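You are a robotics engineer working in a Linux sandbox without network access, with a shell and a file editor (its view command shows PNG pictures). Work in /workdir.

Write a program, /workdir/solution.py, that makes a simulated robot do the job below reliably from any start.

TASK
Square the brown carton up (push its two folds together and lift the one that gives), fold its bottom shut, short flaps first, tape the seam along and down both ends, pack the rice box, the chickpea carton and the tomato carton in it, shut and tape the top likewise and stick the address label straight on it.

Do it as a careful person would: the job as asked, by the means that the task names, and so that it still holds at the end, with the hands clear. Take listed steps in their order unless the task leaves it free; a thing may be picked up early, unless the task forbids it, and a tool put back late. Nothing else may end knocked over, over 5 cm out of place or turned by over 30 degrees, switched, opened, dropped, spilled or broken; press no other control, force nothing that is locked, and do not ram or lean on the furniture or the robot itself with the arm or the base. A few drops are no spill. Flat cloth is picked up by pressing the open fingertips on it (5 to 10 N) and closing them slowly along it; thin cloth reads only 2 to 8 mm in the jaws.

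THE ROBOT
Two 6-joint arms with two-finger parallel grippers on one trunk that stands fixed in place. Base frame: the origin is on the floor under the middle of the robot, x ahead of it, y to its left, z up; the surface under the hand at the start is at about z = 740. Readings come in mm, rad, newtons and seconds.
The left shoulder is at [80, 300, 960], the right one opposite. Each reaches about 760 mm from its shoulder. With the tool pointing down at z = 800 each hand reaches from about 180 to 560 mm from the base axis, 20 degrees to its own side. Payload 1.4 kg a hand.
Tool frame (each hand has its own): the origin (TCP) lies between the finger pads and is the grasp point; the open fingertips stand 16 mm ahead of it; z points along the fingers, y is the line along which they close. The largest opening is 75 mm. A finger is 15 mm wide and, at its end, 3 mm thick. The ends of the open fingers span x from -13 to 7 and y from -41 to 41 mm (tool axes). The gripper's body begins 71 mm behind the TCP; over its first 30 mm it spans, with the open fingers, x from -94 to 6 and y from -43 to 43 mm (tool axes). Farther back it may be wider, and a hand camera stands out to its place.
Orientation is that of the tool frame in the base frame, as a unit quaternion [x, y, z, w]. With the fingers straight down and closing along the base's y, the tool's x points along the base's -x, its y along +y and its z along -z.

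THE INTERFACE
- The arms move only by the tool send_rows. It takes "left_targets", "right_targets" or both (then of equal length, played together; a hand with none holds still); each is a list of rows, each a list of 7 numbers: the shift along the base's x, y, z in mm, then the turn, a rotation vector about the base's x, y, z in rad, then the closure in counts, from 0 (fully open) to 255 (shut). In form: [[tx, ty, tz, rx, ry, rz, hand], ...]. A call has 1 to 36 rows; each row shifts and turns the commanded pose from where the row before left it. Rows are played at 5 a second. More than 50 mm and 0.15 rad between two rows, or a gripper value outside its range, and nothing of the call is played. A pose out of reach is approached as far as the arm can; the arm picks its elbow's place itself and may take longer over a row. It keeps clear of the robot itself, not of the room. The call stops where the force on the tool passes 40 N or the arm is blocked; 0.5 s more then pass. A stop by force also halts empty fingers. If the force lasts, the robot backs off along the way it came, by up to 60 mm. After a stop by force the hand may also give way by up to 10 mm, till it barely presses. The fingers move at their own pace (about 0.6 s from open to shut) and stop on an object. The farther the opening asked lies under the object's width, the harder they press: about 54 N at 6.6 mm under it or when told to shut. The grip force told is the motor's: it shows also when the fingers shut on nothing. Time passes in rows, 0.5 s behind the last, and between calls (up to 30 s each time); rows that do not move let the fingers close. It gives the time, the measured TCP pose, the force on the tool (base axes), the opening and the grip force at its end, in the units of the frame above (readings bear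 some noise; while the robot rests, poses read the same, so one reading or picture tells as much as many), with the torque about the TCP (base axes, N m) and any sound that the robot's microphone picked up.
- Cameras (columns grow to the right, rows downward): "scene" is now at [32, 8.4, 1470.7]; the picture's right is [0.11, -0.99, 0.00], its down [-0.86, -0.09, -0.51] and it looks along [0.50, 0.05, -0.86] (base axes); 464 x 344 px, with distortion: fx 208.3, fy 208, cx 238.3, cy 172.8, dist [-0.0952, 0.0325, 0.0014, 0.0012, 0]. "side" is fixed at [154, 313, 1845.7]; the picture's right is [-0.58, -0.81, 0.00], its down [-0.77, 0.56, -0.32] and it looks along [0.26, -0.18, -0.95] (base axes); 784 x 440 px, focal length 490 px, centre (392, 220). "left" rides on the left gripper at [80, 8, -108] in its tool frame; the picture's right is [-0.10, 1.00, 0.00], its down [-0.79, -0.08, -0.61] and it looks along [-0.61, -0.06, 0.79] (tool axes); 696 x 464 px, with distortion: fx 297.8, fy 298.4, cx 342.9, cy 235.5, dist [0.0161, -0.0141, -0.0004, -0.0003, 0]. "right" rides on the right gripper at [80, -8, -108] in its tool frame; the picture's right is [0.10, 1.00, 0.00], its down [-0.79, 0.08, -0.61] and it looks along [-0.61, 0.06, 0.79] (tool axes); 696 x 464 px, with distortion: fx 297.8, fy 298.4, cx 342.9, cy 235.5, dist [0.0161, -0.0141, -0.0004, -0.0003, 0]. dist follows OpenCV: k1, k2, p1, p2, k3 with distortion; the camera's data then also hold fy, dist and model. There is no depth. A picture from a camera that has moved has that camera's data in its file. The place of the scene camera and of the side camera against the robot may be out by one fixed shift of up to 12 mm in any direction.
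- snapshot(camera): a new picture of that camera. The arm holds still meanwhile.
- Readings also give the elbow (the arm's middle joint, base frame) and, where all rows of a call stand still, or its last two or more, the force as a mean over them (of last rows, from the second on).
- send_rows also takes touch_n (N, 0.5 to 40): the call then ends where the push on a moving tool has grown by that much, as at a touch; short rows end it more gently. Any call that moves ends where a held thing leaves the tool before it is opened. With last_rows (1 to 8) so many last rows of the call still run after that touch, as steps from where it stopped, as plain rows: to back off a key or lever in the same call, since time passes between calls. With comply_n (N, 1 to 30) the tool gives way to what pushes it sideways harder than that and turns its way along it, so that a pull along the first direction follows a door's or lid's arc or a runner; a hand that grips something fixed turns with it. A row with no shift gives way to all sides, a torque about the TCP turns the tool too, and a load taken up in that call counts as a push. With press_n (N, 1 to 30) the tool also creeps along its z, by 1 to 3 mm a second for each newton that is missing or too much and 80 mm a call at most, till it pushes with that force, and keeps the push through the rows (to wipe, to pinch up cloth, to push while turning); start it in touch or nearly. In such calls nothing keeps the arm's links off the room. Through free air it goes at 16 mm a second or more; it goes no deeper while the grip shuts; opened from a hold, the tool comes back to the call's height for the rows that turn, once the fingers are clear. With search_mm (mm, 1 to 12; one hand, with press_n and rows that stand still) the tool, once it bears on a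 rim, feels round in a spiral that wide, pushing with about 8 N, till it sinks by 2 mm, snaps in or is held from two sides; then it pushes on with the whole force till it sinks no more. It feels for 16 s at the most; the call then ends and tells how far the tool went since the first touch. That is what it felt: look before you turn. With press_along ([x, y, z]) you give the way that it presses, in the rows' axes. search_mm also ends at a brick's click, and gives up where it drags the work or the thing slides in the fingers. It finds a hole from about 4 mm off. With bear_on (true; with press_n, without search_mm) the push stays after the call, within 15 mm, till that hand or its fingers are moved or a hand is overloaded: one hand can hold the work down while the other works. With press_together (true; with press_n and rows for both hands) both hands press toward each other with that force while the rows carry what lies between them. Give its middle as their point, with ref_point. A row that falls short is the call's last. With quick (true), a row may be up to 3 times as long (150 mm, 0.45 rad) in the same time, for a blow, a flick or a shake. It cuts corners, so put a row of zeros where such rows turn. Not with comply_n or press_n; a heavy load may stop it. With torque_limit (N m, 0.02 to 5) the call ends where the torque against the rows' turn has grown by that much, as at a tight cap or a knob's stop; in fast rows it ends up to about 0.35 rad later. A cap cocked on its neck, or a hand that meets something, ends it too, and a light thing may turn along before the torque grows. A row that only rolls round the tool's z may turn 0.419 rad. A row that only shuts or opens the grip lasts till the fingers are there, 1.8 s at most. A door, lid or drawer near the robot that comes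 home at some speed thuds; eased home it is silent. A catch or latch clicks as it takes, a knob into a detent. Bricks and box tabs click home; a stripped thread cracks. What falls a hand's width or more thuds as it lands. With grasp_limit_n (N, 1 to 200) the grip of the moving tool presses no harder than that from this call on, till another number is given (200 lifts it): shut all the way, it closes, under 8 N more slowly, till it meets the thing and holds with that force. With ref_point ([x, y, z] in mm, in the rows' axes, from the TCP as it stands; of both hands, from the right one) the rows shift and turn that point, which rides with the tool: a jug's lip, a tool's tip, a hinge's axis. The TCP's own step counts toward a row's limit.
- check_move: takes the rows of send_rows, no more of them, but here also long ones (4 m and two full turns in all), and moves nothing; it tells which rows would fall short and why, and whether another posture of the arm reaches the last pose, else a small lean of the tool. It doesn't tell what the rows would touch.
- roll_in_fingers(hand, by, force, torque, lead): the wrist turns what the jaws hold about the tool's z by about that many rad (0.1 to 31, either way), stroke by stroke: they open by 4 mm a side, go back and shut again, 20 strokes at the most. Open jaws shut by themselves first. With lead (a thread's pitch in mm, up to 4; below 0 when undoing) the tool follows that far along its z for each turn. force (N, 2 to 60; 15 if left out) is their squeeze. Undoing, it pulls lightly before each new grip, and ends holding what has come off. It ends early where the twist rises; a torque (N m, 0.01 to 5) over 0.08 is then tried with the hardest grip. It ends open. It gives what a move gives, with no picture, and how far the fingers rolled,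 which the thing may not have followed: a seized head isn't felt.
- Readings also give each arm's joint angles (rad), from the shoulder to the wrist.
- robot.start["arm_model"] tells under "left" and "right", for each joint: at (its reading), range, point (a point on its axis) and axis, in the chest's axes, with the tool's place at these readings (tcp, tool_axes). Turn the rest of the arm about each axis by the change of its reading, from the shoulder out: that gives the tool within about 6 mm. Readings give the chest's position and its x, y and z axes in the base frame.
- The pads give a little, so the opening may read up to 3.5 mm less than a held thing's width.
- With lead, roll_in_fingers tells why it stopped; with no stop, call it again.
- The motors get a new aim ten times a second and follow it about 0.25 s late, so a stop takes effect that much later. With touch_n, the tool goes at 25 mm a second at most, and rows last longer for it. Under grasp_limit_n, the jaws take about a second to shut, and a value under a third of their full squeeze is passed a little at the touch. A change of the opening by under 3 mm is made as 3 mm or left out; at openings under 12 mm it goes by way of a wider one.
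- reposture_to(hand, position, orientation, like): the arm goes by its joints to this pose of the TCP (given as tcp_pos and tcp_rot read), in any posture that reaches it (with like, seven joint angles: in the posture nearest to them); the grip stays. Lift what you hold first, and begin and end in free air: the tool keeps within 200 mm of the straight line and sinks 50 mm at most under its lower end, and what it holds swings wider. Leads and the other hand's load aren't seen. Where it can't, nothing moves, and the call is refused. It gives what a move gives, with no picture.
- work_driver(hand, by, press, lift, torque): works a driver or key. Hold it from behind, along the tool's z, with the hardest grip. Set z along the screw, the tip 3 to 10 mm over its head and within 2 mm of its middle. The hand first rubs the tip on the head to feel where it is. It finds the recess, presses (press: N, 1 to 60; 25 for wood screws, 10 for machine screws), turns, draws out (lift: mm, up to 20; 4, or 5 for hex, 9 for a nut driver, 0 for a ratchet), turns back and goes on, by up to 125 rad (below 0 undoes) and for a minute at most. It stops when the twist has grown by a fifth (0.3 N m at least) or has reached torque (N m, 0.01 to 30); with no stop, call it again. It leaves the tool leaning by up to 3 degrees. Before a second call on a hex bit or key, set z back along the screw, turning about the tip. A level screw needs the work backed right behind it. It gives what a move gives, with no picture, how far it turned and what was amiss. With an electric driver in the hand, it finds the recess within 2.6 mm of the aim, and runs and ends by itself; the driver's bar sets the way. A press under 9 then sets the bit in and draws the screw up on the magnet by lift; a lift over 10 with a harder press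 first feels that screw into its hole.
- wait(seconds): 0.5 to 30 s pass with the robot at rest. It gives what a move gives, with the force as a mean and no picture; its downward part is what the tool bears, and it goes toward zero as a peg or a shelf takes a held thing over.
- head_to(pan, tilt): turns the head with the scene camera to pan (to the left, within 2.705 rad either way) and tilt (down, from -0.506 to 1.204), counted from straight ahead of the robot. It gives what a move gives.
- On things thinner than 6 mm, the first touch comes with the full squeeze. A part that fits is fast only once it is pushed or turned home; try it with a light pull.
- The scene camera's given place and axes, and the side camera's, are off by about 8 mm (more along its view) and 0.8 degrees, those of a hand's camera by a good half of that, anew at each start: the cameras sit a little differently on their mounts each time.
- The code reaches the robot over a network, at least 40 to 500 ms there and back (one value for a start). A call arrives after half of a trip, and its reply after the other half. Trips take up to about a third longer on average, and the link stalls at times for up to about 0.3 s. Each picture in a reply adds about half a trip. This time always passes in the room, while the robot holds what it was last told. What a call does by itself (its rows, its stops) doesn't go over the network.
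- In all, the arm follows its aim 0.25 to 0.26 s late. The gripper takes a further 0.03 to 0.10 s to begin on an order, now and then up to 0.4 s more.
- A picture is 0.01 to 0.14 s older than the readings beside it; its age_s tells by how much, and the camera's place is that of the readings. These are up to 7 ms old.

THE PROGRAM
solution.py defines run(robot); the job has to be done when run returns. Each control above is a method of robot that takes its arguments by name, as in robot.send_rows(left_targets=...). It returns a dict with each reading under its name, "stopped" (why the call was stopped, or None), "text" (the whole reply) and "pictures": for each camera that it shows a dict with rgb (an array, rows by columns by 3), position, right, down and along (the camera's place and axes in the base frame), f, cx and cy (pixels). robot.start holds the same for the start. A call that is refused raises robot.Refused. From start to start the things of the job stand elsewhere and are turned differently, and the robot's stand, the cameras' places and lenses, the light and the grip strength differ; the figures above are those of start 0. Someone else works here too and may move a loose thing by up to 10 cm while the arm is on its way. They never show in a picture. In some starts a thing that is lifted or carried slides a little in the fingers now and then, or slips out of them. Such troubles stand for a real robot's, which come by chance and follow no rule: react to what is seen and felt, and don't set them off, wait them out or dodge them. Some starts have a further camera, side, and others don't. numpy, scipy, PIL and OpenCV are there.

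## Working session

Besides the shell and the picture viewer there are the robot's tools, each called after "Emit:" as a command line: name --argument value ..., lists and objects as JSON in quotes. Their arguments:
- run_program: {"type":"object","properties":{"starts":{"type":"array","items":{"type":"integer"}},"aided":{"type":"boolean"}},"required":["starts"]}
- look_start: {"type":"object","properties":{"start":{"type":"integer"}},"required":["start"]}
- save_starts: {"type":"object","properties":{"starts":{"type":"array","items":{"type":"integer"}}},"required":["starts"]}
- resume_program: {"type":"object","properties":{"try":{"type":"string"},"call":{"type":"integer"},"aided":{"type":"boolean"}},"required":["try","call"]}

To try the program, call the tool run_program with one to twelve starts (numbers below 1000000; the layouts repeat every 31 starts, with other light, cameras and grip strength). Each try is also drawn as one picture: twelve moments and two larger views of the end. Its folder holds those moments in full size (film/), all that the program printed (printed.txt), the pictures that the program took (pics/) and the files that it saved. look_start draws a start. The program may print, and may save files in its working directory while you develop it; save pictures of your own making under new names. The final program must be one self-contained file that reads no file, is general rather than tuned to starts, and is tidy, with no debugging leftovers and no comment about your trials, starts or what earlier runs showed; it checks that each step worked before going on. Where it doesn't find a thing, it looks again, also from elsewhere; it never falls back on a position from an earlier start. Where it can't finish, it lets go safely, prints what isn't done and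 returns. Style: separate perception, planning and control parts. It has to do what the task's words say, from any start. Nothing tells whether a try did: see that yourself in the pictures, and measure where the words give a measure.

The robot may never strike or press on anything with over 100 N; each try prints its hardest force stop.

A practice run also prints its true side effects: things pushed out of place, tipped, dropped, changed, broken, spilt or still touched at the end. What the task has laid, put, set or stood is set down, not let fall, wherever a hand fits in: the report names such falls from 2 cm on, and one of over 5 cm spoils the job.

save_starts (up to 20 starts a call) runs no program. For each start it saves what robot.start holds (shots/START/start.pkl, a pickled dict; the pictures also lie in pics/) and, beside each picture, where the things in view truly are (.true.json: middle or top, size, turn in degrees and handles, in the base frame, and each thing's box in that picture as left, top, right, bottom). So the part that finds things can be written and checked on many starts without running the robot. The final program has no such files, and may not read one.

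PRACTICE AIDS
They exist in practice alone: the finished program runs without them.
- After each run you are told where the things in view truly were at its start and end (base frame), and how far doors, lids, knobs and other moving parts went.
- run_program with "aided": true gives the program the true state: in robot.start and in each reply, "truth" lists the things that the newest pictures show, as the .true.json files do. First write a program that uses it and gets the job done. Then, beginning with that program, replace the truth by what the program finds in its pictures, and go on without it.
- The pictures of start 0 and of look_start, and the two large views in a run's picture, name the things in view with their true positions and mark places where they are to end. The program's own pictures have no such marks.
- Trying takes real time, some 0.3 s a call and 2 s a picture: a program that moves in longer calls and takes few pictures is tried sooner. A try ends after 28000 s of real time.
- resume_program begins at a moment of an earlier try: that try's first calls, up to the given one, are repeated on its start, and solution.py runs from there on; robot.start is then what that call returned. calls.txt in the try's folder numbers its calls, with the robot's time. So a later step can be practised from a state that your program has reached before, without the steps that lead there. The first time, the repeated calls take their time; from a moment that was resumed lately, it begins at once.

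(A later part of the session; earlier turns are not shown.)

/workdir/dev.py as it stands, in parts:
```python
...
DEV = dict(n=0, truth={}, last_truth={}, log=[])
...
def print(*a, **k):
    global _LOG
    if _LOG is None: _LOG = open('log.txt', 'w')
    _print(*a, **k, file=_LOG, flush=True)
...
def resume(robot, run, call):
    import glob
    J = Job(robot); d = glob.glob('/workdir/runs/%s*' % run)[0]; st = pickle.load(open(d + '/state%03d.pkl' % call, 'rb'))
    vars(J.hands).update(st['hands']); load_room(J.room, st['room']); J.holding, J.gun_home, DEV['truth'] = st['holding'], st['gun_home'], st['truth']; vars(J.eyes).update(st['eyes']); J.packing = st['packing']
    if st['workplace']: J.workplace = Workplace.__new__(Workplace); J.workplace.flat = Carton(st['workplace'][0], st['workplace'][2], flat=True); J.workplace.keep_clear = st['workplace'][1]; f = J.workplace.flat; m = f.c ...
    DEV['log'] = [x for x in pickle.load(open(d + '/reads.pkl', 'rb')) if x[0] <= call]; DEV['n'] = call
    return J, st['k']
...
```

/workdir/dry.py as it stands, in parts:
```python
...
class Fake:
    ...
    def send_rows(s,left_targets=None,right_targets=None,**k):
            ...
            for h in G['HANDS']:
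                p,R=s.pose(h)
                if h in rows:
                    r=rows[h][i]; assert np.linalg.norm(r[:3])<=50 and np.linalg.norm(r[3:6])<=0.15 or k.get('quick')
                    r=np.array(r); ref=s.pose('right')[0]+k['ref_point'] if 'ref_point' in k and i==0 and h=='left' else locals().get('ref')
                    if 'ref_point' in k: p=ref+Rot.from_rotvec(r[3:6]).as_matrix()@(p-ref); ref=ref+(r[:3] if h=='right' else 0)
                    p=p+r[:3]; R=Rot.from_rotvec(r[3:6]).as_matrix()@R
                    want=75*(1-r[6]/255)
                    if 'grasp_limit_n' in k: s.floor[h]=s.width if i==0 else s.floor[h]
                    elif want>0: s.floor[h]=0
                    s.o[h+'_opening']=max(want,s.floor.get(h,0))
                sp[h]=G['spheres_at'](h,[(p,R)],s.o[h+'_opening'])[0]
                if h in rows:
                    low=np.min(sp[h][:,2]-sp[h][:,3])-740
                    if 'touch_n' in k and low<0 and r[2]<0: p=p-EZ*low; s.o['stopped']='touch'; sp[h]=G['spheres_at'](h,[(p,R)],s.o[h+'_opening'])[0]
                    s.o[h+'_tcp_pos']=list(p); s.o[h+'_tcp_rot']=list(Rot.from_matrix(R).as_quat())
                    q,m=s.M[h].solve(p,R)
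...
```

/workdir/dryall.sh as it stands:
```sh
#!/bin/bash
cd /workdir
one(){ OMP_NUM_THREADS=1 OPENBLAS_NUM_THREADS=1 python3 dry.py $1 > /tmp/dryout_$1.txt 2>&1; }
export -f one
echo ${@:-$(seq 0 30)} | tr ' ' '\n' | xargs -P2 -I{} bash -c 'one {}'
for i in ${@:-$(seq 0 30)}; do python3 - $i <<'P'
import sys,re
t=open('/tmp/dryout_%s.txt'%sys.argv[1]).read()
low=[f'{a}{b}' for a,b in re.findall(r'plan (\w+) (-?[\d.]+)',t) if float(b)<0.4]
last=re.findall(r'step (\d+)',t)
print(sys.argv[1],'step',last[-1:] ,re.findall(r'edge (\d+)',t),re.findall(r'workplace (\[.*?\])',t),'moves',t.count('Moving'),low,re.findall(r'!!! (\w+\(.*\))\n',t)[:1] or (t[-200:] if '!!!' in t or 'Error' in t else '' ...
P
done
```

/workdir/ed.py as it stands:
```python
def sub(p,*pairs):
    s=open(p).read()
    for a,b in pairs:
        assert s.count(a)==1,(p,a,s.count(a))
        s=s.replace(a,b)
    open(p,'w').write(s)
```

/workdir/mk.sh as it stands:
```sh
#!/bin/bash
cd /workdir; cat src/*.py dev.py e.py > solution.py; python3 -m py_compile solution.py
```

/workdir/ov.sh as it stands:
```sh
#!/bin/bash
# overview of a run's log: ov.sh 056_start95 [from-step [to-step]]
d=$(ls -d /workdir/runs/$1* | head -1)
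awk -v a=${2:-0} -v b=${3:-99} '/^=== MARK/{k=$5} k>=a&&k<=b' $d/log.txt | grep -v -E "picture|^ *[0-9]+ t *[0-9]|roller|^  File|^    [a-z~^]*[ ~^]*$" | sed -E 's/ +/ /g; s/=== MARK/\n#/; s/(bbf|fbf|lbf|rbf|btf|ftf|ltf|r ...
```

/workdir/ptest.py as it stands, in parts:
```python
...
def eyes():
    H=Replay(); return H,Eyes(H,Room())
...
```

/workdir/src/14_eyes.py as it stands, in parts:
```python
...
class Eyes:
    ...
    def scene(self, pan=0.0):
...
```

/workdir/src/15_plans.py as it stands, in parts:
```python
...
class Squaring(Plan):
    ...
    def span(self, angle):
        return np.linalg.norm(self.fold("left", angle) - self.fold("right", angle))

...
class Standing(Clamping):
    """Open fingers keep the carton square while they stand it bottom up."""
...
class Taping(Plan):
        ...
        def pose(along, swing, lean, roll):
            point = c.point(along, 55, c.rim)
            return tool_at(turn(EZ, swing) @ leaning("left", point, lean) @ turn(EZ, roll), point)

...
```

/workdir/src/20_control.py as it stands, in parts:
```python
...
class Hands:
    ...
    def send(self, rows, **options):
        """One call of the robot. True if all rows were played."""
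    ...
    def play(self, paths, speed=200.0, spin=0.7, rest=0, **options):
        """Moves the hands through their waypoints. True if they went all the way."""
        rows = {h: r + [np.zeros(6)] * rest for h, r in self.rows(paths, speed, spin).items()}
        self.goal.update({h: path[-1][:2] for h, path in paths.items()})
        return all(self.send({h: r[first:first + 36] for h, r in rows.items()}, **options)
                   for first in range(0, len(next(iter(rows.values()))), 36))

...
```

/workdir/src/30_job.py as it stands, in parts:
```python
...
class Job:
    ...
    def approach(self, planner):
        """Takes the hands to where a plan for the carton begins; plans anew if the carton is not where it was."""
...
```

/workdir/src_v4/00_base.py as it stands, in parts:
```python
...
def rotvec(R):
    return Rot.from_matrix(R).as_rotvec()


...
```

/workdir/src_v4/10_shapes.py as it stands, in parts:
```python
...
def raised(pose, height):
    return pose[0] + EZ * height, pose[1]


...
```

```bash
cd /workdir && python3 - <<'EOF'
from ed import sub
sub('dry.py',("if 'grasp_limit_n' in k: s.floor[h]=s.width if i==0 else s.floor[h]","if 'grasp_limit_n' in k: s.floor[h]=s.width if i==0 else s.floor[h]; s.width=0"))
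EOF
time ./dryall.sh 0 2 5 9 13 20 24 28 2>&1 | cut -c1-300
```

```text
0 step ['16'] ['235'] ['[380. -25.  90.]'] moves 4 []  ["137 {'right REACH': ((-0.02), 1, [-0.47, 0.59, 2.53, -1.55, 2.14, 0.31", "314 {'right REACH': ((-0.02), 1, [-0.47, 0.59, 2.53, -1.55, 2.14, 0.31"]
2 step ['16'] ['284'] ['[472. -25.  90.]'] moves 3 []  ["126 {'right REACH': ((-0.02), 1, [-0.47, 0.59, 2.53, -1.55, 2.14, 0.31", "293 {'right REACH': ((-0.02), 1, [-0.47, 0.59, 2.53, -1.55, 2.14, 0.31"]
5 step ['16'] ['276'] ['[472. -25.  90.]'] moves 3 []  ["118 {'right REACH': ((-0.02), 1, [-0.47, 0.59, 2.53, -1.55, 2.14, 0.31", "286 {'right REACH': ((-0.02), 1, [-0.47, 0.59, 2.53, -1.55, 2.14, 0.31"]
9 step ['16'] ['300'] ['[472. -25.  90.]'] moves 3 []  ["118 {'right REACH': ((-0.02), 1, [-0.47, 0.59, 2.53, -1.55, 2.14, 0.31", "285 {'right REACH': ((-0.02), 1, [-0.47, 0.59, 2.53, -1.55, 2.14, 0.31"]
13 step ['16'] ['378'] ['[472. -25.  90.]'] moves 6 ['Moving0.21', 'Turning0.35', 'Carrying0.35', 'Moving0.16']  ["140 {'right REACH': ((-0.02), 1, [-0.47, 0.59, 2.53, -1.55, 2.14, 0.31", "327 {'right REACH': ((-0.02), 1, [-0.47, 0.59, 2.53, -1.55, 2.14, 0.31"]
20 step ['16'] ['268'] ['[472. -25.  90.]'] moves 3 []  ["118 {'right REACH': ((-0.02), 1, [-0.47, 0.59, 2.53, -1.55, 2.14, 0.31", "285 {'right REACH': ((-0.02), 1, [-0.47, 0.59, 2.53, -1.55, 2.14, 0.31"]
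24 step ['16'] ['270'] ['[472. -25.  90.]'] moves 4 []  ["137 {'right REACH': ((-0.02), 1, [-0.47, 0.59, 2.53, -1.55, 2.14, 0.31", "304 {'right REACH': ((-0.02), 1, [-0.47, 0.59, 2.53, -1.55, 2.14, 0.31"]
28 step ['16'] ['328'] ['[472. -25.  90.]'] moves 4 []  ["137 {'right REACH': ((-0.02), 1, [-0.47, 0.59, 2.53, -1.55, 2.14, 0.31", "303 {'right REACH': ((-0.02), 1, [-0.47, 0.59, 2.53, -1.55, 2.14, 0.31"]
real	1m29.358s
user	2m42.880s
sys	0m4.920s
```

```bash
cd /workdir && cat e.py && ./mk.sh && rm -rf src_v5 && cp -r src src_v5
```

```text
def exp(robot):
    steps(Job(robot), tries=1 if DRY else 3)
```

Emit:
run_program --starts '[124,126,133,148]' --aided true

```text
start 124: the program ran to its end; ended at 886 s after 439 calls; force stops 0; side effects: none; picture: runs/069_start124/film.png
truly, at the start (base frame, mm): brown carton middle [349.0, 141.0, 742.0], turned -77.0 degrees; rice box middle [352.0, 550.0, 760.0], turned -122.0 degrees; brown carton inside top [306.0, 131.0, 828.0], turned -77.0 degrees; chickpea carton middle [375.0, 377.0, 761.0], turned -141.0 degrees; tomato carton middle [418.0, -387.0, 759.0], turned 99.0 degrees; address label middle [545.0, 368.0, 815.0], turned -123.0 degrees; brown carton back bottom flap middle [295.0, -46.0, 752.0], turned to 0.0 degrees (shut 90.0, open 0.0); brown carton front bottom flap middle [258.0, 120.0, 742.0], turned to 0.0 degrees (shut 90.0, open 0.0); brown carton back wall middle [386.0, -25.0, 752.0], turned to 178.0 degrees (shut 90.0, open 0.0); brown carton left bottom flap middle [254.0, 155.0, 749.0], turned to 0.0 degrees (shut 90.0, open 0.0); brown carton left wall middle [342.0, 175.0, 749.0], turned to 2.0 degrees (shut 90.0, open 0.0); brown carton back top flap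 middle [478.0, -5.0, 752.0], turned to 0.0 degrees (shut 90.0, open 0.0); brown carton left top flap middle [429.0, 194.0, 749.0], turned to 0.0 degrees (shut 90.0, open 0.0); brown carton front top flap middle [441.0, 161.0, 742.0], turned to 0.0 degrees (shut 90.0, open 0.0); label feeder middle [566.0, 353.0, 777.0], turned -123.0 degrees; red tape gun middle [491.0, -219.0, 769.0], turned 7.0 degrees
truly, at the end (base frame, mm): brown carton middle [601.0, -145.0, 792.0], turned -105.0 degrees; rice box middle [373.0, 538.0, 760.0], turned -130.0 degrees; brown carton inside top [517.0, -123.0, 748.0], turned -105.0 degrees; chickpea carton middle [465.0, -149.0, 768.0], turned 75.0 degrees; tomato carton middle [540.0, -158.0, 773.0], turned -112.0 degrees; address label middle [545.0, 368.0, 815.0], turned -123.0 degrees; red tape gun middle [279.0, -535.0, 769.0], turned 24.0 degrees; brown carton right wall middle [485.0, -243.0, 792.0], turned to 88.0 degrees (shut 90.0, open 0.0); brown carton right top flap middle [493.0, -209.0, 863.0], turned to 55.7 degrees (shut 90.0, open 0.0); label feeder middle [566.0, 353.0, 777.0], turned -123.0 degrees
truly, parts that move: brown carton back bottom flap turns from 90 (shut) to 0 (open) degrees: 0 at the start, -1.5 to 90.5 on the way, 90 at the end; brown carton front bottom flap turns from 90 (shut) to 0 (open) degrees: 0 at the start, -2.1 to 90.4 on the way, 90 at the end; brown carton back wall turns from 90 (shut) to 0 (open) degrees: 178 at the start, 45 to 178 on the way, 92 at the end; brown carton left bottom flap turns from 90 (shut) to 0 (open) degrees: 0 at the start, 0 to 172 on the way, 89.7 at the end; brown carton left wall turns from 90 (shut) to 0 (open) degrees: 2 at the start, 2 to 135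 on the way, 88 at the end; brown carton back top flap turns from 90 (shut) to 0 (open) degrees: 0 at the start, -2.6 to 4.9 on the way, 1.1 at the end; brown carton left top flap turns from 90 (shut) to 0 (open) degrees: 0 at the start, -71.6 to 172 on the way, 99.7 at the end; brown carton front top flap turns from 90 (shut) to 0 (open) degrees: 0 at the start, -0.4 to 3.9 on the way, 0 at the end

start 126: the program ran to its end; ended at 642 s after 291 calls; force stops 3, the hardest at 46 N; side effects: none; picture: runs/069_start126/film.png
truly, at the start (base frame, mm): rice box middle [379.0, 538.0, 760.0], turned -77.0 degrees; brown carton inside top [431.0, 155.0, 828.0], turned -92.0 degrees; chickpea carton middle [364.0, 338.0, 761.0], turned -162.0 degrees; tomato carton middle [433.0, -401.0, 759.0], turned -43.0 degrees; address label middle [528.0, 469.0, 815.0], turned -87.0 degrees; brown carton back bottom flap middle [374.0, -12.0, 752.0], turned to 0.0 degrees (shut 90.0, open 0.0); brown carton right bottom flap middle [377.0, -47.0, 745.0], turned to -0.0 degrees (shut 90.0, open 0.0); brown carton back wall middle [468.0, -16.0, 752.0], turned to 178.0 degrees (shut 90.0, open 0.0); brown carton front bottom flap middle [381.0, 158.0, 742.0], turned to 0.0 degrees (shut 90.0, open 0.0); brown carton left bottom flap middle [387.0, 192.0, 749.0], turned to 0.0 degrees (shut 90.0, open 0.0); red tape gun middle [466.0, -206.0, 769.0], turned 2.0 degrees; brown carton back top flap middle [562.0, -20.0, 752.0], turned to 0.0 degrees (shut 90.0, open 0.0); brown carton left wall middle [477.0, 189.0, 749.0], turned to 2.0 degrees (shut 90.0, open 0.0); brown carton front top flap middle [569.0, 150.0, 742.0], turned to 0.0 degrees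 (shut 90.0, open 0.0); brown carton left top flap middle [567.0, 185.0, 749.0], turned to 0.0 degrees (shut 90.0, open 0.0); label feeder middle [554.0, 471.0, 777.0], turned -87.0 degrees
truly, at the end (base frame, mm): rice box middle [379.0, 538.0, 760.0], turned -77.0 degrees; brown carton inside top [324.0, 49.0, 828.0], turned -92.0 degrees; chickpea carton middle [364.0, 338.0, 761.0], turned -162.0 degrees; tomato carton middle [318.0, -397.0, 759.0], turned -15.0 degrees; address label middle [528.0, 469.0, 815.0], turned -87.0 degrees; red tape gun middle [341.0, -543.0, 769.0], turned 16.0 degrees; label feeder middle [554.0, 471.0, 777.0], turned -87.0 degrees; brown carton left wall middle [372.0, 166.0, 829.0], turned to 87.8 degrees (shut 90.0, open 0.0); brown carton left bottom flap middle [326.0, 124.0, 827.0], turned to 92.8 degrees (shut 90.0, open 0.0); brown carton left top flap middle [462.0, 163.0, 829.0], turned to 0.0 degrees (shut 90.0, open 0.0)
truly, parts that move: brown carton back bottom flap turns from 90 (shut) to 0 (open) degrees: 0 at the start, -1.6 to 90.5 on the way, 90.1 at the end; brown carton right bottom flap turns from 90 (shut) to 0 (open) degrees: -0 at the start, -0 to 172 on the way, 96.1 at the end; brown carton back wall turns from 90 (shut) to 0 (open) degrees: 178 at the start, 45 to 178 on the way, 92.2 at the end; brown carton front bottom flap turns from 90 (shut) to 0 (open) degrees: 0 at the start, 0 to 90.4 on the way, 90.2 at the end; brown carton left bottom flap turns from 90 (shut) to 0 (open) degrees: 0 at the start, 0 to 172 on the way, 92.8 at the end; brown carton back top flap turns from 90 (shut) to 0 (open) degrees: 0 at the start, 0 to 11.6 on the way, 1.2 at the end; brown carton left wall turns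 from 90 (shut) to 0 (open) degrees: 2 at the start, 2 to 135 on the way, 87.8 at the end; brown carton front top flap turns from 90 (shut) to 0 (open) degrees: 0 at the start, -3.9 to 4.7 on the way, 0.8 at the end

start 133: the program ran to its end; ended at 333 s after 176 calls; force stops 0; side effects: none; picture: runs/069_start133/film.png
truly, at the start (base frame, mm): brown carton middle [501.0, 55.0, 742.0], turned -85.0 degrees; rice box middle [412.0, 443.0, 760.0], turned -109.0 degrees; brown carton inside top [456.0, 51.0, 828.0], turned -85.0 degrees; chickpea carton middle [510.0, 291.0, 761.0], turned -141.0 degrees; tomato carton middle [519.0, -503.0, 759.0], turned -177.0 degrees; address label middle [689.0, 317.0, 815.0], turned -101.0 degrees; brown carton back bottom flap middle [423.0, -123.0, 752.0], turned to 0.0 degrees (shut 90.0, open 0.0); brown carton front bottom flap middle [407.0, 46.0, 742.0], turned to 0.0 degrees (shut 90.0, open 0.0); brown carton left bottom flap middle [408.0, 82.0, 749.0], turned to 0.0 degrees (shut 90.0, open 0.0); brown carton back wall middle [516.0, -115.0, 752.0], turned to 178.0 degrees (shut 90.0, open 0.0); brown carton left wall middle [498.0, 90.0, 749.0], turned to 2.0 degrees (shut 90.0, open 0.0); brown carton back top flap middle [609.0, -106.0, 752.0], turned to 0.0 degrees (shut 90.0, open 0.0); brown carton front top flap middle [594.0, 63.0, 742.0], turned to 0.0 degrees (shut 90.0, open 0.0); brown carton left top flap middle [587.0, 98.0, 749.0], turned to 0.0 degrees (shut 90.0, open 0.0); red tape gun middle [583.0, -340.0, 769.0], turned 12.0 degrees
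truly, at the end (base frame, mm): brown carton middle [332.0, 6.0, 876.0], turned -79.0 degrees; rice box middle [395.0, 485.0, 760.0], turned -136.0 degrees; brown carton inside top [417.0, 23.0, 921.0], turned -79.0 degrees; chickpea carton middle [574.0, 453.0, 761.0], turned -13.0 degrees; tomato carton middle [519.0, -503.0, 759.0], turned -177.0 degrees; address label middle [689.0, 317.0, 815.0], turned -101.0 degrees; red tape gun middle [355.0, -592.0, 769.0], turned 15.0 degrees; brown carton left bottom flap middle [396.0, 122.0, 966.0], turned to 0.0 degrees (shut 90.0, open 0.0); brown carton left wall middle [396.0, 122.0, 876.0], turned to 75.8 degrees (shut 90.0, open 0.0); brown carton right bottom flap middle [442.0, -118.0, 966.0], turned to 0.0 degrees (shut 90.0, open 0.0)
truly, parts that move: brown carton back bottom flap turns from 90 (shut) to 0 (open) degrees: 0 at the start, 0 to 0.4 on the way, 0.3 at the end; brown carton front bottom flap turns from 90 (shut) to 0 (open) degrees: 0 at the start, 0 to 0.4 on the way, 0.2 at the end; brown carton left bottom flap turns from 90 (shut) to 0 (open) degrees: 0 at the start, 0 to 0 on the way, 0 at the end; brown carton back wall turns from 90 (shut) to 0 (open) degrees: 178 at the start, 45 to 178 on the way, 104.2 at the end; brown carton left wall turns from 90 (shut) to 0 (open) degrees: 2 at the start, 2 to 135 on the way, 75.8 at the end; brown carton back top flap turns from 90 (shut) to 0 (open) degrees: 0 at the start, 0 to 0.7 on the way, 0.3 at the end; brown carton front top flap turns from 90 (shut) to 0 (open) degrees: 0 at the start, 0 to 3 on the way, 1.1 at the end; brown carton left top flap turns from 90 (shut) to 0 (open) degrees: 0 at the start, 0 to 1 on the way, 0.8 at the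 end

start 148: the program ran to its end; ended at 250 s after 131 calls; force stops 0; side effects: none; picture: runs/069_start148/film.png
truly, at the start (base frame, mm): brown carton middle [442.0, 89.0, 742.0], turned -84.0 degrees; rice box middle [411.0, 440.0, 760.0], turned -60.0 degrees; brown carton inside top [397.0, 84.0, 828.0], turned -84.0 degrees; chickpea carton middle [384.0, 294.0, 761.0], turned 23.0 degrees; tomato carton middle [401.0, -453.0, 759.0], turned 43.0 degrees; address label middle [606.0, 314.0, 815.0], turned -94.0 degrees; brown carton back bottom flap middle [367.0, -90.0, 752.0], turned to 0.0 degrees (shut 90.0, open 0.0); brown carton left bottom flap middle [348.0, 114.0, 749.0], turned to 0.0 degrees (shut 90.0, open 0.0); brown carton left wall middle [438.0, 124.0, 749.0], turned to 2.0 degrees (shut 90.0, open 0.0); brown carton front bottom flap middle [348.0, 79.0, 742.0], turned to 0.0 degrees (shut 90.0, open 0.0); brown carton back wall middle [461.0, -80.0, 752.0], turned to 178.0 degrees (shut 90.0, open 0.0); brown carton left top flap middle [527.0, 134.0, 749.0], turned to 0.0 degrees (shut 90.0, open 0.0); brown carton front top flap middle [535.0, 100.0, 742.0], turned to 0.0 degrees (shut 90.0, open 0.0); brown carton back top flap middle [554.0, -69.0, 752.0], turned to 0.0 degrees (shut 90.0, open 0.0); label feeder middle [632.0, 312.0, 777.0], turned -94.0 degrees; red tape gun middle [542.0, -264.0, 769.0], turned -5.0 degrees
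truly, at the end (base frame, mm): brown carton middle [373.0, 28.0, 876.0], turned -52.0 degrees; rice box middle [411.0, 440.0, 760.0], turned -60.0 degrees; brown carton inside top [440.0, 82.0, 921.0], turned -52.0 degrees; chickpea carton middle [362.0, 302.0, 761.0], turned 30.0 degrees; tomato carton middle [381.0, -478.0, 759.0], turned 42.0 degrees; address label middle [606.0, 314.0, 815.0], turned -94.0 degrees; red tape gun middle [456.0, -626.0, 769.0], turned 28.0 degrees; brown carton left bottom flap middle [383.0, 141.0, 966.0], turned to 0.0 degrees (shut 90.0, open 0.0); brown carton left wall middle [383.0, 141.0, 876.0], turned to 62.3 degrees (shut 90.0, open 0.0)
truly, parts that move: brown carton back bottom flap turns from 90 (shut) to 0 (open) degrees: 0 at the start, 0 to 0.1 on the way, 0.1 at the end; brown carton left bottom flap turns from 90 (shut) to 0 (open) degrees: 0 at the start, 0 to 0 on the way, 0 at the end; brown carton left wall turns from 90 (shut) to 0 (open) degrees: 2 at the start, 2 to 135 on the way, 62.3 at the end; brown carton front bottom flap turns from 90 (shut) to 0 (open) degrees: 0 at the start, 0 to 0.1 on the way, 0 at the end; brown carton back wall turns from 90 (shut) to 0 (open) degrees: 178 at the start, 45 to 178 on the way, 117.7 at the end; brown carton left top flap turns from 90 (shut) to 0 (open) degrees: 0 at the start, 0 to 0 on the way, 0 at the end; brown carton front top flap turns from 90 (shut) to 0 (open) degrees: 0 at the start, 0 to 0.2 on the way, 0.2 at the end; brown carton back top flap turns from 90 (shut) to 0 (open) degrees: 0 at the start, -0.1 to 0.3 on the way, 0.3 at the end
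```

```bash
cd /workdir; ./ov.sh 069_start124 5 20 1100
```

```text
|# 109 step 5 fold the long bottom flaps t 204| Carrying 1.0| moved=False tip 90 [381.9 1.3] 92.2 (5257 0.83 0.79) (5257 0.83 0.79) ERR [1.5 3.4] 1.0 miss 2 lbf=106 lw=87 rbf=106 rw=87| spans [244 244 244 244 244]| C=0 tip 90 [ 460.3 -104.8] 98.4 (4590 0.85 0.87) ERR [1.3 6.3] 0.5 miss 2 lbf=96 lw=87 rbf=96 rw=87| Bending 1.0| moved=False tip 90 [ 459.9 -104.8] 98.3 (4615 0.84 0.83) (4615 0.84 0.83) ERR [0.9 6.7] 0.6 miss 2 lbf=96 lw=87 rbf=96| peek [-6. -2.3] -0.6 tilt 90 lbf=96 lw=87 rbf=96 rw=87| peek [-6.8 -3.4] -0.0 tilt 90 fbf=70 lbf=92 lw=88 rbf=95| C=0 tip 90 [ 459.3 -104.6] 98.0 (40.0, 0.0) (4454 0.81 0.78) (4396 0.80 0.74) ERR [1.2 6.8] -0.2 miss 1 fbf=34 rbf=95 rw=87| Folding 0.99| moved=False tip 90 [ 460.1 -103.3] 97.6 (40.0, 0.0) (2984 0.86 0.84) (2984 0.86 0.87) ERR [2.2 9.6] -0.2 miss 2 fbf=34 lbf=92 lw=87 rbf=95 rw=87| peek [-7.4 -0.5] -0.7 tilt 90 fbf=90 lbf=92 lw=87 rbf=95 rw=87| C=0 tip 90 [ 464.7 -102.5] 96.7 (50.0, 0.0) (4364 0.81 0.78) ERR [1.4 7.2] -0.1 miss 1 fbf=49 rbf=95 rw=87| Bending 1.0| moved=False tip 90 [ 464.7 -102.9] 96.5 (50.0, 0.0) (4444 0.82 0.82
# 164 step 6 tape the bottom t 320| saw tape [ 280 -546 20] [0.81] ERR [ 2.7 8.2 -0. ] 1| C=0 tip 90 [ 440.6 -109.5] 101.1 (50.0, 50.0) (3764 0.76 0.83) ERR [-0.3 2.6] 0.5 miss 1 fbf=49 rbf=95 rw=87| Taking 1.0| saw tape [ 274 -567 14] [0.85, 0.85] ERR [ -2.8 -13.1 0.6] -3| saw tape [ 274 -566 14] [0.64, 0.77] ERR [ -2.5 -12.1 -0.9] -3| Taping 0.64| ROLLER seen [-211.1 4. -175.8] 0.42 true [-208.2 7.6 -170.8] carton off [-3.4 -0.8] -0.8| ROLLER seen [-167.9 1.9 -0.4] 0.97 true [-167.7 2.5 2.7] carton off [-3.4 -0.9] -0.7| ROLLER seen [-113.5 -0.7 12. ] 0.99 true [-117.1 4. 12.4] carton off [-3.4 -4. ] -1.0| peek [-3.5 -5.6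] -0.8 tilt 90 bbf=90 fbf=90 ftf=3 lbf=94 lw=88| ROLLER seen [-31.4 7.2 12. ] 1.19 true [-33.2 8.5 12.7] carton off [-3.4 -0.8] -0.8| ROLLER seen [13.2 1.3 12. ] 1.21 true [13.1 0.8 12.2] carton off [-3.4 -0.9] -0.8| ROLLER seen [70.1 1.5 12. ] 1.35 true [70.3 -0.8 10.9] carton off [-3.4 -0.9] -0.8| ROLLER seen [123.9 1.2 12. ] 1.08 true [121.1 0.4 10.6] carton off [-0.4 -0.7] -0.8| NO RIP| cut: | rests -1.0999967149421082| saw tape [ 281 -527 26] [0.8] ERR [2.1 8.3
# 234 step 7 turn the carton over t 463| Turning 0.59| Carrying 0.98| moved=False tip 90 [ 443.2 -150. ] 109.0 (4118 0.86 0.81) (4118 0.86 0.81) ERR [-0.4 1.6] 1.0 miss 2 bbf=90 fbf=90 lbf=92 lw=88| spans [245 245 243 242 243]| C=0 tip 90 [392. 1.9] 91.3 (4223 0.84 0.84) ERR [0. 2.5] 0.4 miss 2 bbf=90 fbf=90 lbf=91 lw=88 rbf=94| Carrying 0.4| moved=False tip 90 [391.6 2.6] 91.6 (4178 0.83 0.85) (4178 0.83 0.85) ERR [-0.4 3.1] 0.7 miss 2 bbf=90 fbf=90 lbf=91 lw=88 rbf=94| spans [244 244 244 245 244 244 242 243]| C=1 tip 90 [391.9 -1.4] 90.9 (3775 0.75 0.87) (3776 0.75 0.74) ERR [-44.4 1.6] 3.7 miss 184 bbf=90 fbf=90 lbf=90 lw=88 | C=0 tip 180 [437.7 1.7] 90.7 (3608 0.72 0.88) (3576 0.71 0.74) ERR [-1.8 2.9] -0.2 miss 1 | Carrying 0.98| moved=False tip 180 [437.9 2. ] 90.8 (3647 0.73 0.88) (3647 0.73 0.88) ERR [-1.7 5. ] 0.4 miss 3 bbf=90 fbf=90 lbf=90 lw=88 | spans [244 243 244 244 244 244 243 243]| C=0 tip 270 [383.8 0.2] 90.0 (4046 0.82 0.94) (3979 0.79 0.79) ERR [0.9 0.2] 0.5 miss 1 bbf=90 fbf=90 lbf=89 lw=88 rbf=90 rw=88
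# 276 step 8 spread the short top flaps t 535| Carrying 1.0| moved=False tip 270 [384. 0.7] 89.6 (3929 0.79 0.93) (3929 0.79 0.93) ERR [1. 0.7] 0.1 miss 1 bbf=90 fbf=90 lbf=89 lw=88 rbf=90 rw=88| spans [244 243 243 243 242]| C=0 tip 270 [417. -0.] 90.5 (3817 0.79 0.90) ERR [0. 1.3] 0.9 miss 2 bbf=90 fbf=90 lbf=89 lw=88 rbf=90 rw=88| Spreading 1.0| moved=False tip 270 [418.3 -0.9] 89.1 (3567 0.87 1.03) (3567 0.87 1.03) ERR [1.3 0.4] -0.5 miss 2 bbf=90 fbf=90 lbf=89 lw=88 rbf=90 rw=88| C=0 tip 270 [417.3 -4.4] 89.7 (4478 0.75 0.87) (3844 0.80 0.56) ERR [-0.1 -0.2] 0.6 miss 1 ltf=-34 rtf=-37
# 295 step 9 pack the rice box t 574| saw rice [ 354 546 -125] [0.8] ERR [ 1.7 -3.7 -0. ] -3| C=0 tip 270 [417.5 -4.2] 89.7 (4472 0.75 0.86) ERR [ 0.1 -0. ] 0.6 miss 1 ltf=-34 rtf=-37| Packing 1.0| saw rice [ 358 556 -122] [0.84, 0.75] ERR [ 6. 5.5 -0.5] 0| saw rice [ 358 557 -122] [0.86, 0.73] ERR [ 5.8 7.2 -3. ] 0|!!! Dropped('the left hand lost what it held')| saw rice [ 375 535 -131] [0.78] ERR [ 2.3 -2.7 -0. ] 0| share rice box 0.066
# 311 step 10 pack the chickpea carton t 602| saw chic [ 339 399 -151] [0.8] ERR [-0.3 -2.1 -0. ] 0| C=0 tip 270 [417.6 -4.2] 89.7 (4473 0.75 0.87) ERR [0.2 0. ] 0.6 miss 1 ltf=-34 rtf=-37| Packing 1.0| saw chic [ 337 399 -150] [0.86, 0.98] ERR [-1.6 -2.2 -0.8] 0| saw chic [ 338 399 -150] [0.87, 0.94] ERR [-1.1 -1.7 -1.5] 0| moved=False tip 270 [418.7 -2.8] 89.0 (4573 0.81 0.89) (4573 0.81 0.89) ERR [1. 2.1] -0.5 miss 1 bbf=90 fbf=90 lbf=89 ltf=-34 lw=88 rbf=90| rests 7.524048146103382| share chickpea carton 0.1
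# 330 step 11 pack the tomato carton t 634| saw toma [ 535 -408 -90] [0.77] ERR [ 0.3 6.2 -0. ] -4| C=0 tip 270 [417.2 -4. ] 89.8 (4503 0.75 0.87) ERR [ 0.1 -0.4] 0.4 miss 1 ltf=-34 rtf=-37| Packing 1.0| saw toma [ 542 -422 -90] [0.9, 0.95] ERR [ 7.3 -7.9 0.4] -4| saw toma [ 542 -422 -90] [0.87, 0.95] ERR [ 7.3 -7.8 -0.4] -4|!!! Dropped('the right hand lost what it held')| saw toma [ 530 -437 -73] [0.76] ERR [ 0.8 6.3 -0. ] 2| share tomato carton 0.001| saw toma [ 529 -437 -77] [0.74] ERR [ 0.5 6.5 -0. ] 0| C=0 tip 270 [417.3 -4.1] 89.7 (4491 0.75 0.87) ERR [ 0.2 -0.4] 0.4 miss 1 ltf=-34 rtf=-37| Packing 1.0| saw toma [ 536 -450 -80] [0.88, 0.95] ERR [ 7.1 -6.8 0.7] -4| saw toma [ 536 -450 -80] [0.87, 0.95] ERR [ 7.1 -6.8 0.2] -4|!!! Dropped('the right hand lost what it held')| saw toma [ 450 -316 -154] [0.72] ERR [ 0.1 4.9 -0. ] 9| share tomato carton 0.002| saw toma [ 450 -316 -153] [0.72] ERR [ 0.3 5. -0. ] 9| C=0 tip 270 [417.2 -4.1] 89.8 (4497 0.75 0.86) ERR [ 0.1 -0.4] 0.4 miss 1 ltf=-34 rtf=-37| Packing 1.0| saw toma [ 451 -319 -168] [0.89, 0.96] ERR [ 1. 2. -1.9] -4| saw toma
# 381 step 12 shut the top t 731| Creasing 1.0| moved=False tip 270 [418.1 -3.8] 89.8 (4613 0.79 0.88) (4613 0.79 0.88) ERR [1. 0.3] 0.2 miss 2 fbf=90 lbf=89 ltf=-34 lw=88 rbf=89 rtf=-36 rw=88| Folding 0.76| peek [-0.2 -0.1] -0.2 tilt 90 bbf=90 fbf=90 lbf=89 ltf=172 lw=88 rbf=89 rtf=115 rw=88| peek [-34.7 40.4] -4.3 tilt 90 bbf=90 btf=4 fbf=90 lbf=89 ltf=94 rbf=89 rtf=115 rw=88| peek [-58.6 48.5] -3.7 tilt 90 bbf=90 fbf=90 lbf=89 ltf=94 lw=88 rtf=55 rw=88|!!! Failure('a long flap is not under the fingertips')| Creasing 1.0| moved=True tip 270 [477.7 -59.8] 80.4 (3345 0.82 0.90) (3352 0.82 0.92) ERR [1.8 2.2] -0.5 miss 2 bbf=90 fbf=90 ltf=94 lw=88 rbf=89 rtf=55 rw=88| C=0 tip 270 [477.4 -60.1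] 81.0 (3353 0.82 0.89) ERR [1.9 0.9] 0.3 miss 0 rw=88| Creasing 0.87| moved=False tip 270 [477.4 -60.1] 80.7 (3425 0.84 0.90) (3425 0.84 0.90) ERR [1.3 1.6] -0.1 miss 2 fbf=90 lbf=89 ltf=94 lw=88 rbf=89 rtf=55 rw=88| Folding 0.86| peek [-1.8 -1. ] -0.3 tilt 90 bbf=90 fbf=90 lbf=89 ltf=172 lw=88 rbf=89 rtf=115 rw=88| peek [-34.2 38.3] -4.2 tilt 90 bbf=90 btf=4 fbf=90 lbf=89 ltf=99 rbf=89 rtf=115 r
```

```bash
cd /workdir && ./ov.sh 069_start126 5 20 1800; ./ov.sh 069_start133 3 20 1900; ./ov.sh 069_start148 2 20 1200
```

```text
|# 95 step 5 fold the long bottom flaps t 205| Carrying 1.0| moved=False tip 90 [443.2 -0.2] 82.0 (5467 0.84 0.86) (5467 0.84 0.86) ERR [ 3.1 -1.1] -0.9 miss 2 lbf=110 lw=87 rbf=110 rw=87| spans [243 242 242 242 241]| C=0 tip 90 [ 460.7 -106.6] 96.2 (5222 0.84 0.94) ERR [4.3 2. ] -0.3 miss 2 lbf=102 lw=87 rbf=103 rw=87| Bending 1.0| moved=False tip 90 [ 460. -105.5] 96.2 (5258 0.83 0.86) (5258 0.83 0.86) ERR [3.7 3.2] -0.3 miss 2 lbf=102 lw=87 rbf=103| peek [-1. 5.7] -0.5 tilt 90 lbf=95 lw=87 rbf=99 rw=87| peek [-3.8 17.5] 0.8 tilt 91 btf=6 fbf=76 lbf=95 lw=88 rbf=99 rw=88| C=0 tip 90 [ 477.6 -104.1] 96.4 (40.0, 0.0) (4839 0.78 0.87) (4757 0.77 0.75) ERR [4.1 1.7] -0.9 miss 1 fbf=39 rbf=99 rw=87| Folding 0.99| moved=False tip 90 [ 478.7 -102.4] 95.7 (40.0, 0.0) (3194 0.85 0.95) (3194 0.85 0.95) ERR [5.2 5.5] -1.0 miss 2 fbf=39 lbf=95 lw=87 rbf=99 rw=87| peek [-2.7 1.5] -1.4 tilt 90 fbf=90 lbf=95 lw=87 rbf=99 rw=87| C=0 tip 90 [ 488.4 -101.8] 92.8 (50.0, 0.0) (4735 0.79 0.88) ERR [4. 3.3] -1.1 miss 0 rbf=99 rw=87| Bending 0.83| moved=False tip 90 [ 488.2 -102.2] 93.0 (50.0, 0.0) (4843 0.81 0.91) (4843 0.81 0.91) ERR [4.8 4.2] -0.9 miss 2 fbf=51 lbf=95 lw=87 rbf=99| peek [-2.3 2.5] -0.2 tilt 91 fbf=50 lbf=95 lw=87 rbf=99 rw=87| peek [-2.4 0.4] -1.4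 tilt 90 bbf=73 fbf=50 lbf=95 lw=87 rbf=99 rw=87| C=0 tip 90 [ 492.5 -100.8] 91.9 (50.0, 40.0) (4155 0.81 0.87) (3563 0.60 0.72) ERR [3.8 3.8] 0.1 miss 1 rbf=99 rw=87| Folding 0.15| moved=False tip 90 [ 492.4 -101.4] 91.7 (50.0, 40.0) (4294 0.83 0.90) (4294 0.83 0.90) ERR [5. 4.] -0.4 miss 2 bbf=37 fbf=50 lbf=95 lw=87 rbf=99 rw=87| peek [ -5.5 -15.4] 2.0 tilt 90 bbf=90 fbf=50 lbf=95 lw=87 rbf=99 rw=87| C=0 tip 90 [ 477.6 -102.8] 94.6 (50.0, 50.0) (4183 0.78 0.89) ERR [3.9 1.6] -0.9 miss 1 fbf=50 rbf=99 rw=87
# 150 step 6 tape the bottom t 331| saw tape [ 338 -549 16] [0.77] ERR [ 2.2 6.6 -0. ] 2| C=0 tip 90 [ 477.8 -102.6] 94.7 (50.0, 50.0) (4190 0.78 0.91) ERR [4.1 1.8] -0.8 miss 1 fbf=50 rbf=99 rw=87| Taking 0.9| saw tape [ 332 -563 15] [0.72, 0.84] ERR [-4. -7.4 4.4] 1| saw tape [ 330 -563 15] [0.55, 0.89] ERR [-5.6 -7.4 4.6] 1| Taping 0.4| ROLLER seen [-195.5 6.3 -175.8] 0.71 true [-193.9 6.8 -175.3] carton off [-3.4 -4.3] 0.2| ROLLER seen [-157.9 -2.9 -0.5] 0.97 true [-157.2 -4.4 -4.4] carton off [-3. 0.2] 0.2| ROLLER seen [-115.8 7.8 12. ] 1.04 true [-114.3 3.3 12.6] carton off [-2.9 0.6] 0.2| peek [-2.9 0.6] 0.2 tilt 90 bbf=90 btf=3 fbf=90 lbf=95 lw=87 rbf=99| ROLLER seen [-44.9 3.8 12. ] 0.98 true [-41.2 5.5 12.1] carton off [-3.6 -4.2] 0.2| ROLLER seen [ 5.4 -1.7 12. ] 1.2 true [ 8. 1. 12.] carton off [-3.6 -4.2] 0.2| ROLLER seen [53.3 -0.3 12. ] 1.22 true [56.3 3.3 10.7] carton off [-3.1 -4.3] 0.1| ROLLER seen [102.4 -0.1 12. ] 1.23 true [104.7 2.9 12.4] carton off [-3.1 -4.4] 0.0| cut: snap| rests 5.200005457825114| saw tape [ 343 -536 18] [0.78] ERR [ 1.7 6.5 -0. ] 1| C=0 tip 90 [ 465.1 -120.9] 102.4 (4586 0.84 0.80) (4441 0.79 0.75) ERR [ 3.1 -2. ] 0.0 miss 2 fbf=90 rbf=99| taped 1.0
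# 214 step 7 turn the carton over t 477| Turning 0.84| Carrying 1.0| moved=False tip 90 [ 465. -121.] 101.7 (4631 0.85 0.80) (4631 0.85 0.80) ERR [2.7 0.4] 0.0 miss 2 bbf=90 fbf=90 lbf=95 lw=87 rbf=99| spans [243 242 241 241 241]| C=0 tip 90 [432.2 -0.1] 90.8 (4826 0.85 0.91) ERR [2.9 0.9] 0.0 miss 2 bbf=90 fbf=90 lbf=94 lw=87 rbf=99| Carrying 0.7| moved=False tip 90 [431.6 0. ] 91.1 (4751 0.84 0.90) (4751 0.84 0.90) ERR [2.3 1. ] 0.3 miss 2 bbf=90 fbf=90 lbf=94 lw=87 rbf=99| spans [243 242 241 241 241 242 242 243]| C=0 tip 180 [381.3 6.6] 93.4 (4364 0.80 0.94) (4326 0.78 0.75) ERR [-0.2 2.5] 0.1 miss 3 bbf=90 fbf=90 lbf=94 lw=87 rbf=96 | Carrying 0.86| moved=False tip 180 [380.6 6.8] 93.3 (4198 0.77 0.97) (4199 0.77 0.97) ERR [-0.9 2.8] -0.0 miss 3 bbf=90 fbf=90 lbf=94 lw=87 rbf=96 | spans [242 242 241 242 243 244 244 243]| C=0 tip 270 [449.2 -4.4] 89.2 (4658 0.86 0.88) (4627 0.84 0.91) ERR [34.7 -4.4] -0.9 miss 173 bbf=90 fbf=90 lbf=94 lw=87 rbf=96 
# 253 step 8 spread the short top flaps t 550| Spreading 1.0| moved=False tip 270 [450.2 -2.7] 89.0 (4231 0.91 0.97) (4231 0.91 0.97) ERR [38.4 -2.6] 0.7 miss 173 bbf=90 fbf=90 lbf=94 lw=87 rbf=96| C=1 tip 270 [442.3 -35.5] 88.0 (3481 0.52 0.50) (4576 0.83 0.92) | C=1 tip 270 [442.1 -35.7] 88.1 (3460 0.52 0.49) (4560 0.83 0.91) |!!! Failure('the carton has not followed')| Carrying 1.0| moved=False tip 270 [442.3 -35.8] 88.0 (4659 0.85 0.91) (4659 0.85 0.91) ERR [34.1 -3.5] -1.0 miss 173 bbf=90 fbf=90 lbf=93 lw=87 rbf=96 | spans [244 243 243 243 243]| C=0 tip 270 [416.5 -5. ] 89.1 (4738 0.85 0.90) ERR [34.6 -3.9] -1.0 miss 173 bbf=90 fbf=90 lbf=92 lw=87 rbf=96 | Spreading 1.0| moved=False tip 270 [416.9 -3.5] 89.0 (4372 0.90 0.98) (4372 0.90 0.98) ERR [37.7 -2.2] 0.7 miss 173 bbf=90 fbf=90 lbf=92 lw=87 rbf=96| C=1 tip 270 [407.8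 20.1] 88.5 (3351 0.47 0.46) (4589 0.81 0.91) ERR [ 55.8 -249.1] 179.7 miss 83 lbf=92 lw=87| C=1 tip 270 [407.9 20.4] 88.5 (3349 0.47 0.47) (4589 0.81 0.91) ERR [ 55.8 -248.8] 179.7 miss 83 lbf=92 lw=87|!!! Failure('the carton has not followed')| Spreading 1.0| moved=False tip 270 [408.9 21.2] 88.4 (4247 0.89 0.92) (4247 0.89 0.92) ERR [38.1 -3.7] 0.8 miss 173 bbf=90 fbf=90 lbf=92 lw=87 rbf=96| C=1 tip 270 [407.4 38.8] 88.4 (3315 0.47 0.45) (4551 0.80 0.89) ERR [ 29.9 -248.8] 180.9 miss 83 lbf=92 lw=87| C=1 tip 270 [407.5 38.8] 88.3 (3300 0.47 0.46) (4546 0.80 0.89) ERR [ 30. -248.9] 180.8 miss 83 lbf=92 lw=87|!!! Failure('the carton has not followed')|!!! py", line 2534, in run| try: exp(robot)| steps(Job(robot), tries=1 if DRY else 3)| mark(J, k, name); J.persist(step, tries)| return step()| self.confirm(room.carton, before)| raise Failure("the carton is not to be seen" if found is None else "the carton has not followed")|<run_path>.Failure: the

|# 68 step 3 stand it bottom up t 121| Standing 0.48| moved=False tip 0 [479.9 15.2] 87.4 skew 11 (5577 0.81 0.80) (5582 0.82 0.82) ERR [ 2.2 19.6] -3.2 miss 29 lw=73 rw=73| SLIP [254.8 253.4 253.5 248.9 240.7]| C=0 tip 0 [395.9 52.1] 112.2 skew 22 (6569 0.83 0.79) (6579 0.84 0.81) (6292 0.82 0.54) (6286 0.82 0.55) ERR [-22. 37.8] -2.2 miss 42 lw=62 rw=62| C=0 tip 0 [395.8 52.7] 111.8 skew 22 (6501 0.83 0.79) (6510 0.83 0.79) (6132 0.79 0.50) (6113 0.79 0.54) ERR [-16.4 24.3] -1.0 miss 28 lw=62 |!!! Dropped('the carton has left the hands')| Carrying 0.99| moved=False tip 0 [395.7 52.1] 111.8 skew 22 (6435 0.82 0.79) (6435 0.82 0.79) ERR [-22. 37.9] 1.3 miss 42 lw=62 rw=62| spans [249 243 242 241 243]| C=0 tip 0 [475.1 48.7] 89.3 skew 22 (6129 0.84 0.88) ERR [ 4.9 39.7] -3.5 miss 42 lw=65 rw=65| Moving 0.75| saw chic [569 374 -73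] [0.84, 0.95] ERR [10.8 1. 8.5] 0| saw chic [567 376 -73] [0.81, 0.96] ERR [8.6 3.5 6.3] 0| rests 13.499999073715344| saw chic [577 449 -13] [0.86] ERR [ 2.7 -3.8 -0. ] 0| Standing 0.43| moved=False tip 0 [474. 49.2] 89.8 skew 21 (5896 0.80 0.89) (5896 0.80 0.89) ERR [ 4.3 37.5] -2.5 miss 39 lw=66 rw=66| SLIP [256.5 254.4 254.1 249.6 226.9]| C=0 tip 0 [392.9 52.8] 102.6 skew 22 (6390 0.84 0.85) (6050 0.78 0.59) ERR [-14.6 39.5] -2.2 miss 43 lw=63 rw=63| C=0 tip 0 [392.7 53. ] 102.4 skew 22 (6281 0.83 0.83) (5884 0.76 0.55) ERR [-11.4 23. ] -1.6 miss 27 lw=63 |!!! Dropped('the carton has left the hands')| Standing 0.48| moved=False tip 0 [392.8 52.7] 102.6 skew 22 (6308 0.84 0.82) (6308 0.84 0.82) ERR [-14.7 39.4] -2.1 miss 43 lw=63 rw=63| SLIP [258.1 256.7 255.7 251.2 223.5]| C=0 tip 0 [411.1 69.5] 93.5 skew 25 (6422 0.86 0.92) (5930 0.75 0.49) ERR [-7.9 44.5] -2.3 miss 47 lw=62 rw=62| C=0 tip 0 [411. 69.3] 93.3 skew 24 (6285 0.84 0.92) (5711 0.72 0.49) ERR [-12.7 21.7] -4.9 miss 24 lw=62|!!! Dropped('the carton has left the hands')| Moving 1.

|# 48 step 2 square the carton t 82| C=0 tip 0 [445.4 89. ] 97.2 (7793 0.81 0.94) | Dragging 0.97| moved=False tip 0 [446.1 89.8] 97.0 (7115 0.86 1.00) (7115 0.86 1.00) ERR [4.5 0.5] 0.6 miss 5 lw=2 rw=2| level {'left': np.float64(-2.826270912215591), 'right': np.float64(1.773729087784318)}| C=0 tip 0 [470.3 -15.3] 89.8 (7339 0.90 0.96) ERR [ 4.3 -0.5] 0.5 miss 5 lw=2 rw=2| Squaring 1.0| moved=False tip 0 [470.1 -15.9] 89.9 (8096 0.86 0.96) (8096 0.86 0.96) ERR [ 4.1 -1.1] 0.5 miss 5 lw=2 rw=2| drift {'left': array([-1. , 22.4, 2.5]), 'right': array([ 1.9, 23.5, -4. ])} -1.5137084989847835 span 414.8582053625711| span 408.0 of 410.0| span 404.2 of 409.6| span 393.4 of 405.6| span 375.8 of 380.9| span 286.6 of 296.1| C=0 tip 0 [476.6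 19.4] 88.8 skew 15 (7683 0.75 0.99) (4589 0.53 0.08) (5107 0.63 0.08) (5719 0.74 0.10) ERR [ 3.8 26. ] -0.0 miss 24 lw=73 rw=73
# 82 step 3 stand it bottom up t 149| Standing 0.26| moved=False tip 0 [477. 19.4] 88.9 skew 15 (7492 0.73 0.96) (7492 0.73 0.96) ERR [ 4.4 36.5] 0.1 miss 35 lw=73 rw=73| spans [237 237 237 237 237 233 231]| C=1 tip 0 [464.5 37.7] 101.1 skew 14 (8268 0.74 0.71) (8428 0.79 0.55) ERR [40.8 46.5] -0.8 miss 145 lw=77 rw=77| C=1 tip 0 [464. 41.2] 102.3 skew 17 (8226 0.72 0.67) (8367 0.77 0.51) ERR [45.3 40.5] 0.6 miss 134 |!!! Failure('the carton has not followed')| Carrying 1.0| moved=False tip 0 [464.1 41.2] 101.7 skew 16 (8426 0.78 0.53) (8426 0.78 0.53) ERR [40.4 49.9] -0.2 miss 145 lw=77 rw=77| SLIP [224.1 201.6]| C=0 tip 0 [514.8 48.4] 92.9 skew 3 (4840 0.53 0.40) (4840 0.53 0.40) ERR [65.6 13.4] -37.5 miss 185 lw=54 rw=54| C=0 tip 0 [511.9 47.7] 93.2 skew 2 (4626 0.50 0.41) (4626 0.50 0.41) ERR [142.9 36.2] 22.1 miss 134 lw=54|!!! Dropped('the carton has left the hands')| Carrying 1.0| moved=False tip 0 [513.2 47.9] 93.1 skew 2 (4828 0.53 0.41) (4828 0.53 0.41) ERR [18.4 16.1] -34.1 miss 134 lw=54 rw=54| SLIP [218.1 193.4]| C=0 tip 0 [529.8 57.1] 94.3 skew 2 (5195 0.59 0.36) (5195 0.59 0.36) ERR [35.7 11.5] -33.0 miss 134 lw=60 rw=60| C=0 tip 0 [530.2 58.3] 94.5 skew 2 (5050 0.57
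```

```bash
cd /workdir && cp e.py e_full.py && cat > e.py <<'EOF'
def exp(robot):
    J, k = resume(robot, '069_start133', 68); H, room = J.hands, J.room
    plan = J.approach(lambda: Standing(room, J.workplace.standing))
    start, end = plan.ends
    H.play(plan.paths, speed=60)
    poses = [start, raised(start, 7)] + plan.way
    for part in [poses[:1] * 8] + [poses[:4], poses[3:7]] + [poses[k:k + 2] for k in range(6, 16)]:
        rows = [np.concatenate([b[0] - a[0], rotvec(b[1] @ a[1].T)]) for a, b in zip(part, part[1:])]
        H.send({h: rows for h in HANDS}, press_n=plan.force, press_together=True, ref_point=(part[0][0] - H.pose("right")[0]).tolist())
        J.eyes.scene(); T = DEV['last_truth']; out = 'XX span %.1f ' % H.span()
        for h in HANDS:
            t = T.get('brown carton %s wall' % h); p, R = H.pose(h)
            if t: out += '| %s wall-tip %s %.0f ' % (h[0], (np.array(t['centre']) - H.tip(h)) @ R, t['now'])
            out += 'z%s q%s T%s' % (np.round(R[:, 2] * 100).astype(int), np.round(np.degrees(H.read[h + '_joint angles'][3:6])).astype(int), np.round(np.array(H.read[h + '_ft_torque']) @ R * 100).astype(int))
        a, b = T.get('brown carton'), T.get('brown carton back wall')
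        if a and b: out += ' d%s' % (np.array(b['centre']) - a['centre']).round()
        print(out)
        if H.span() < 235: break
EOF
./mk.sh
```

```text
(no output)
```

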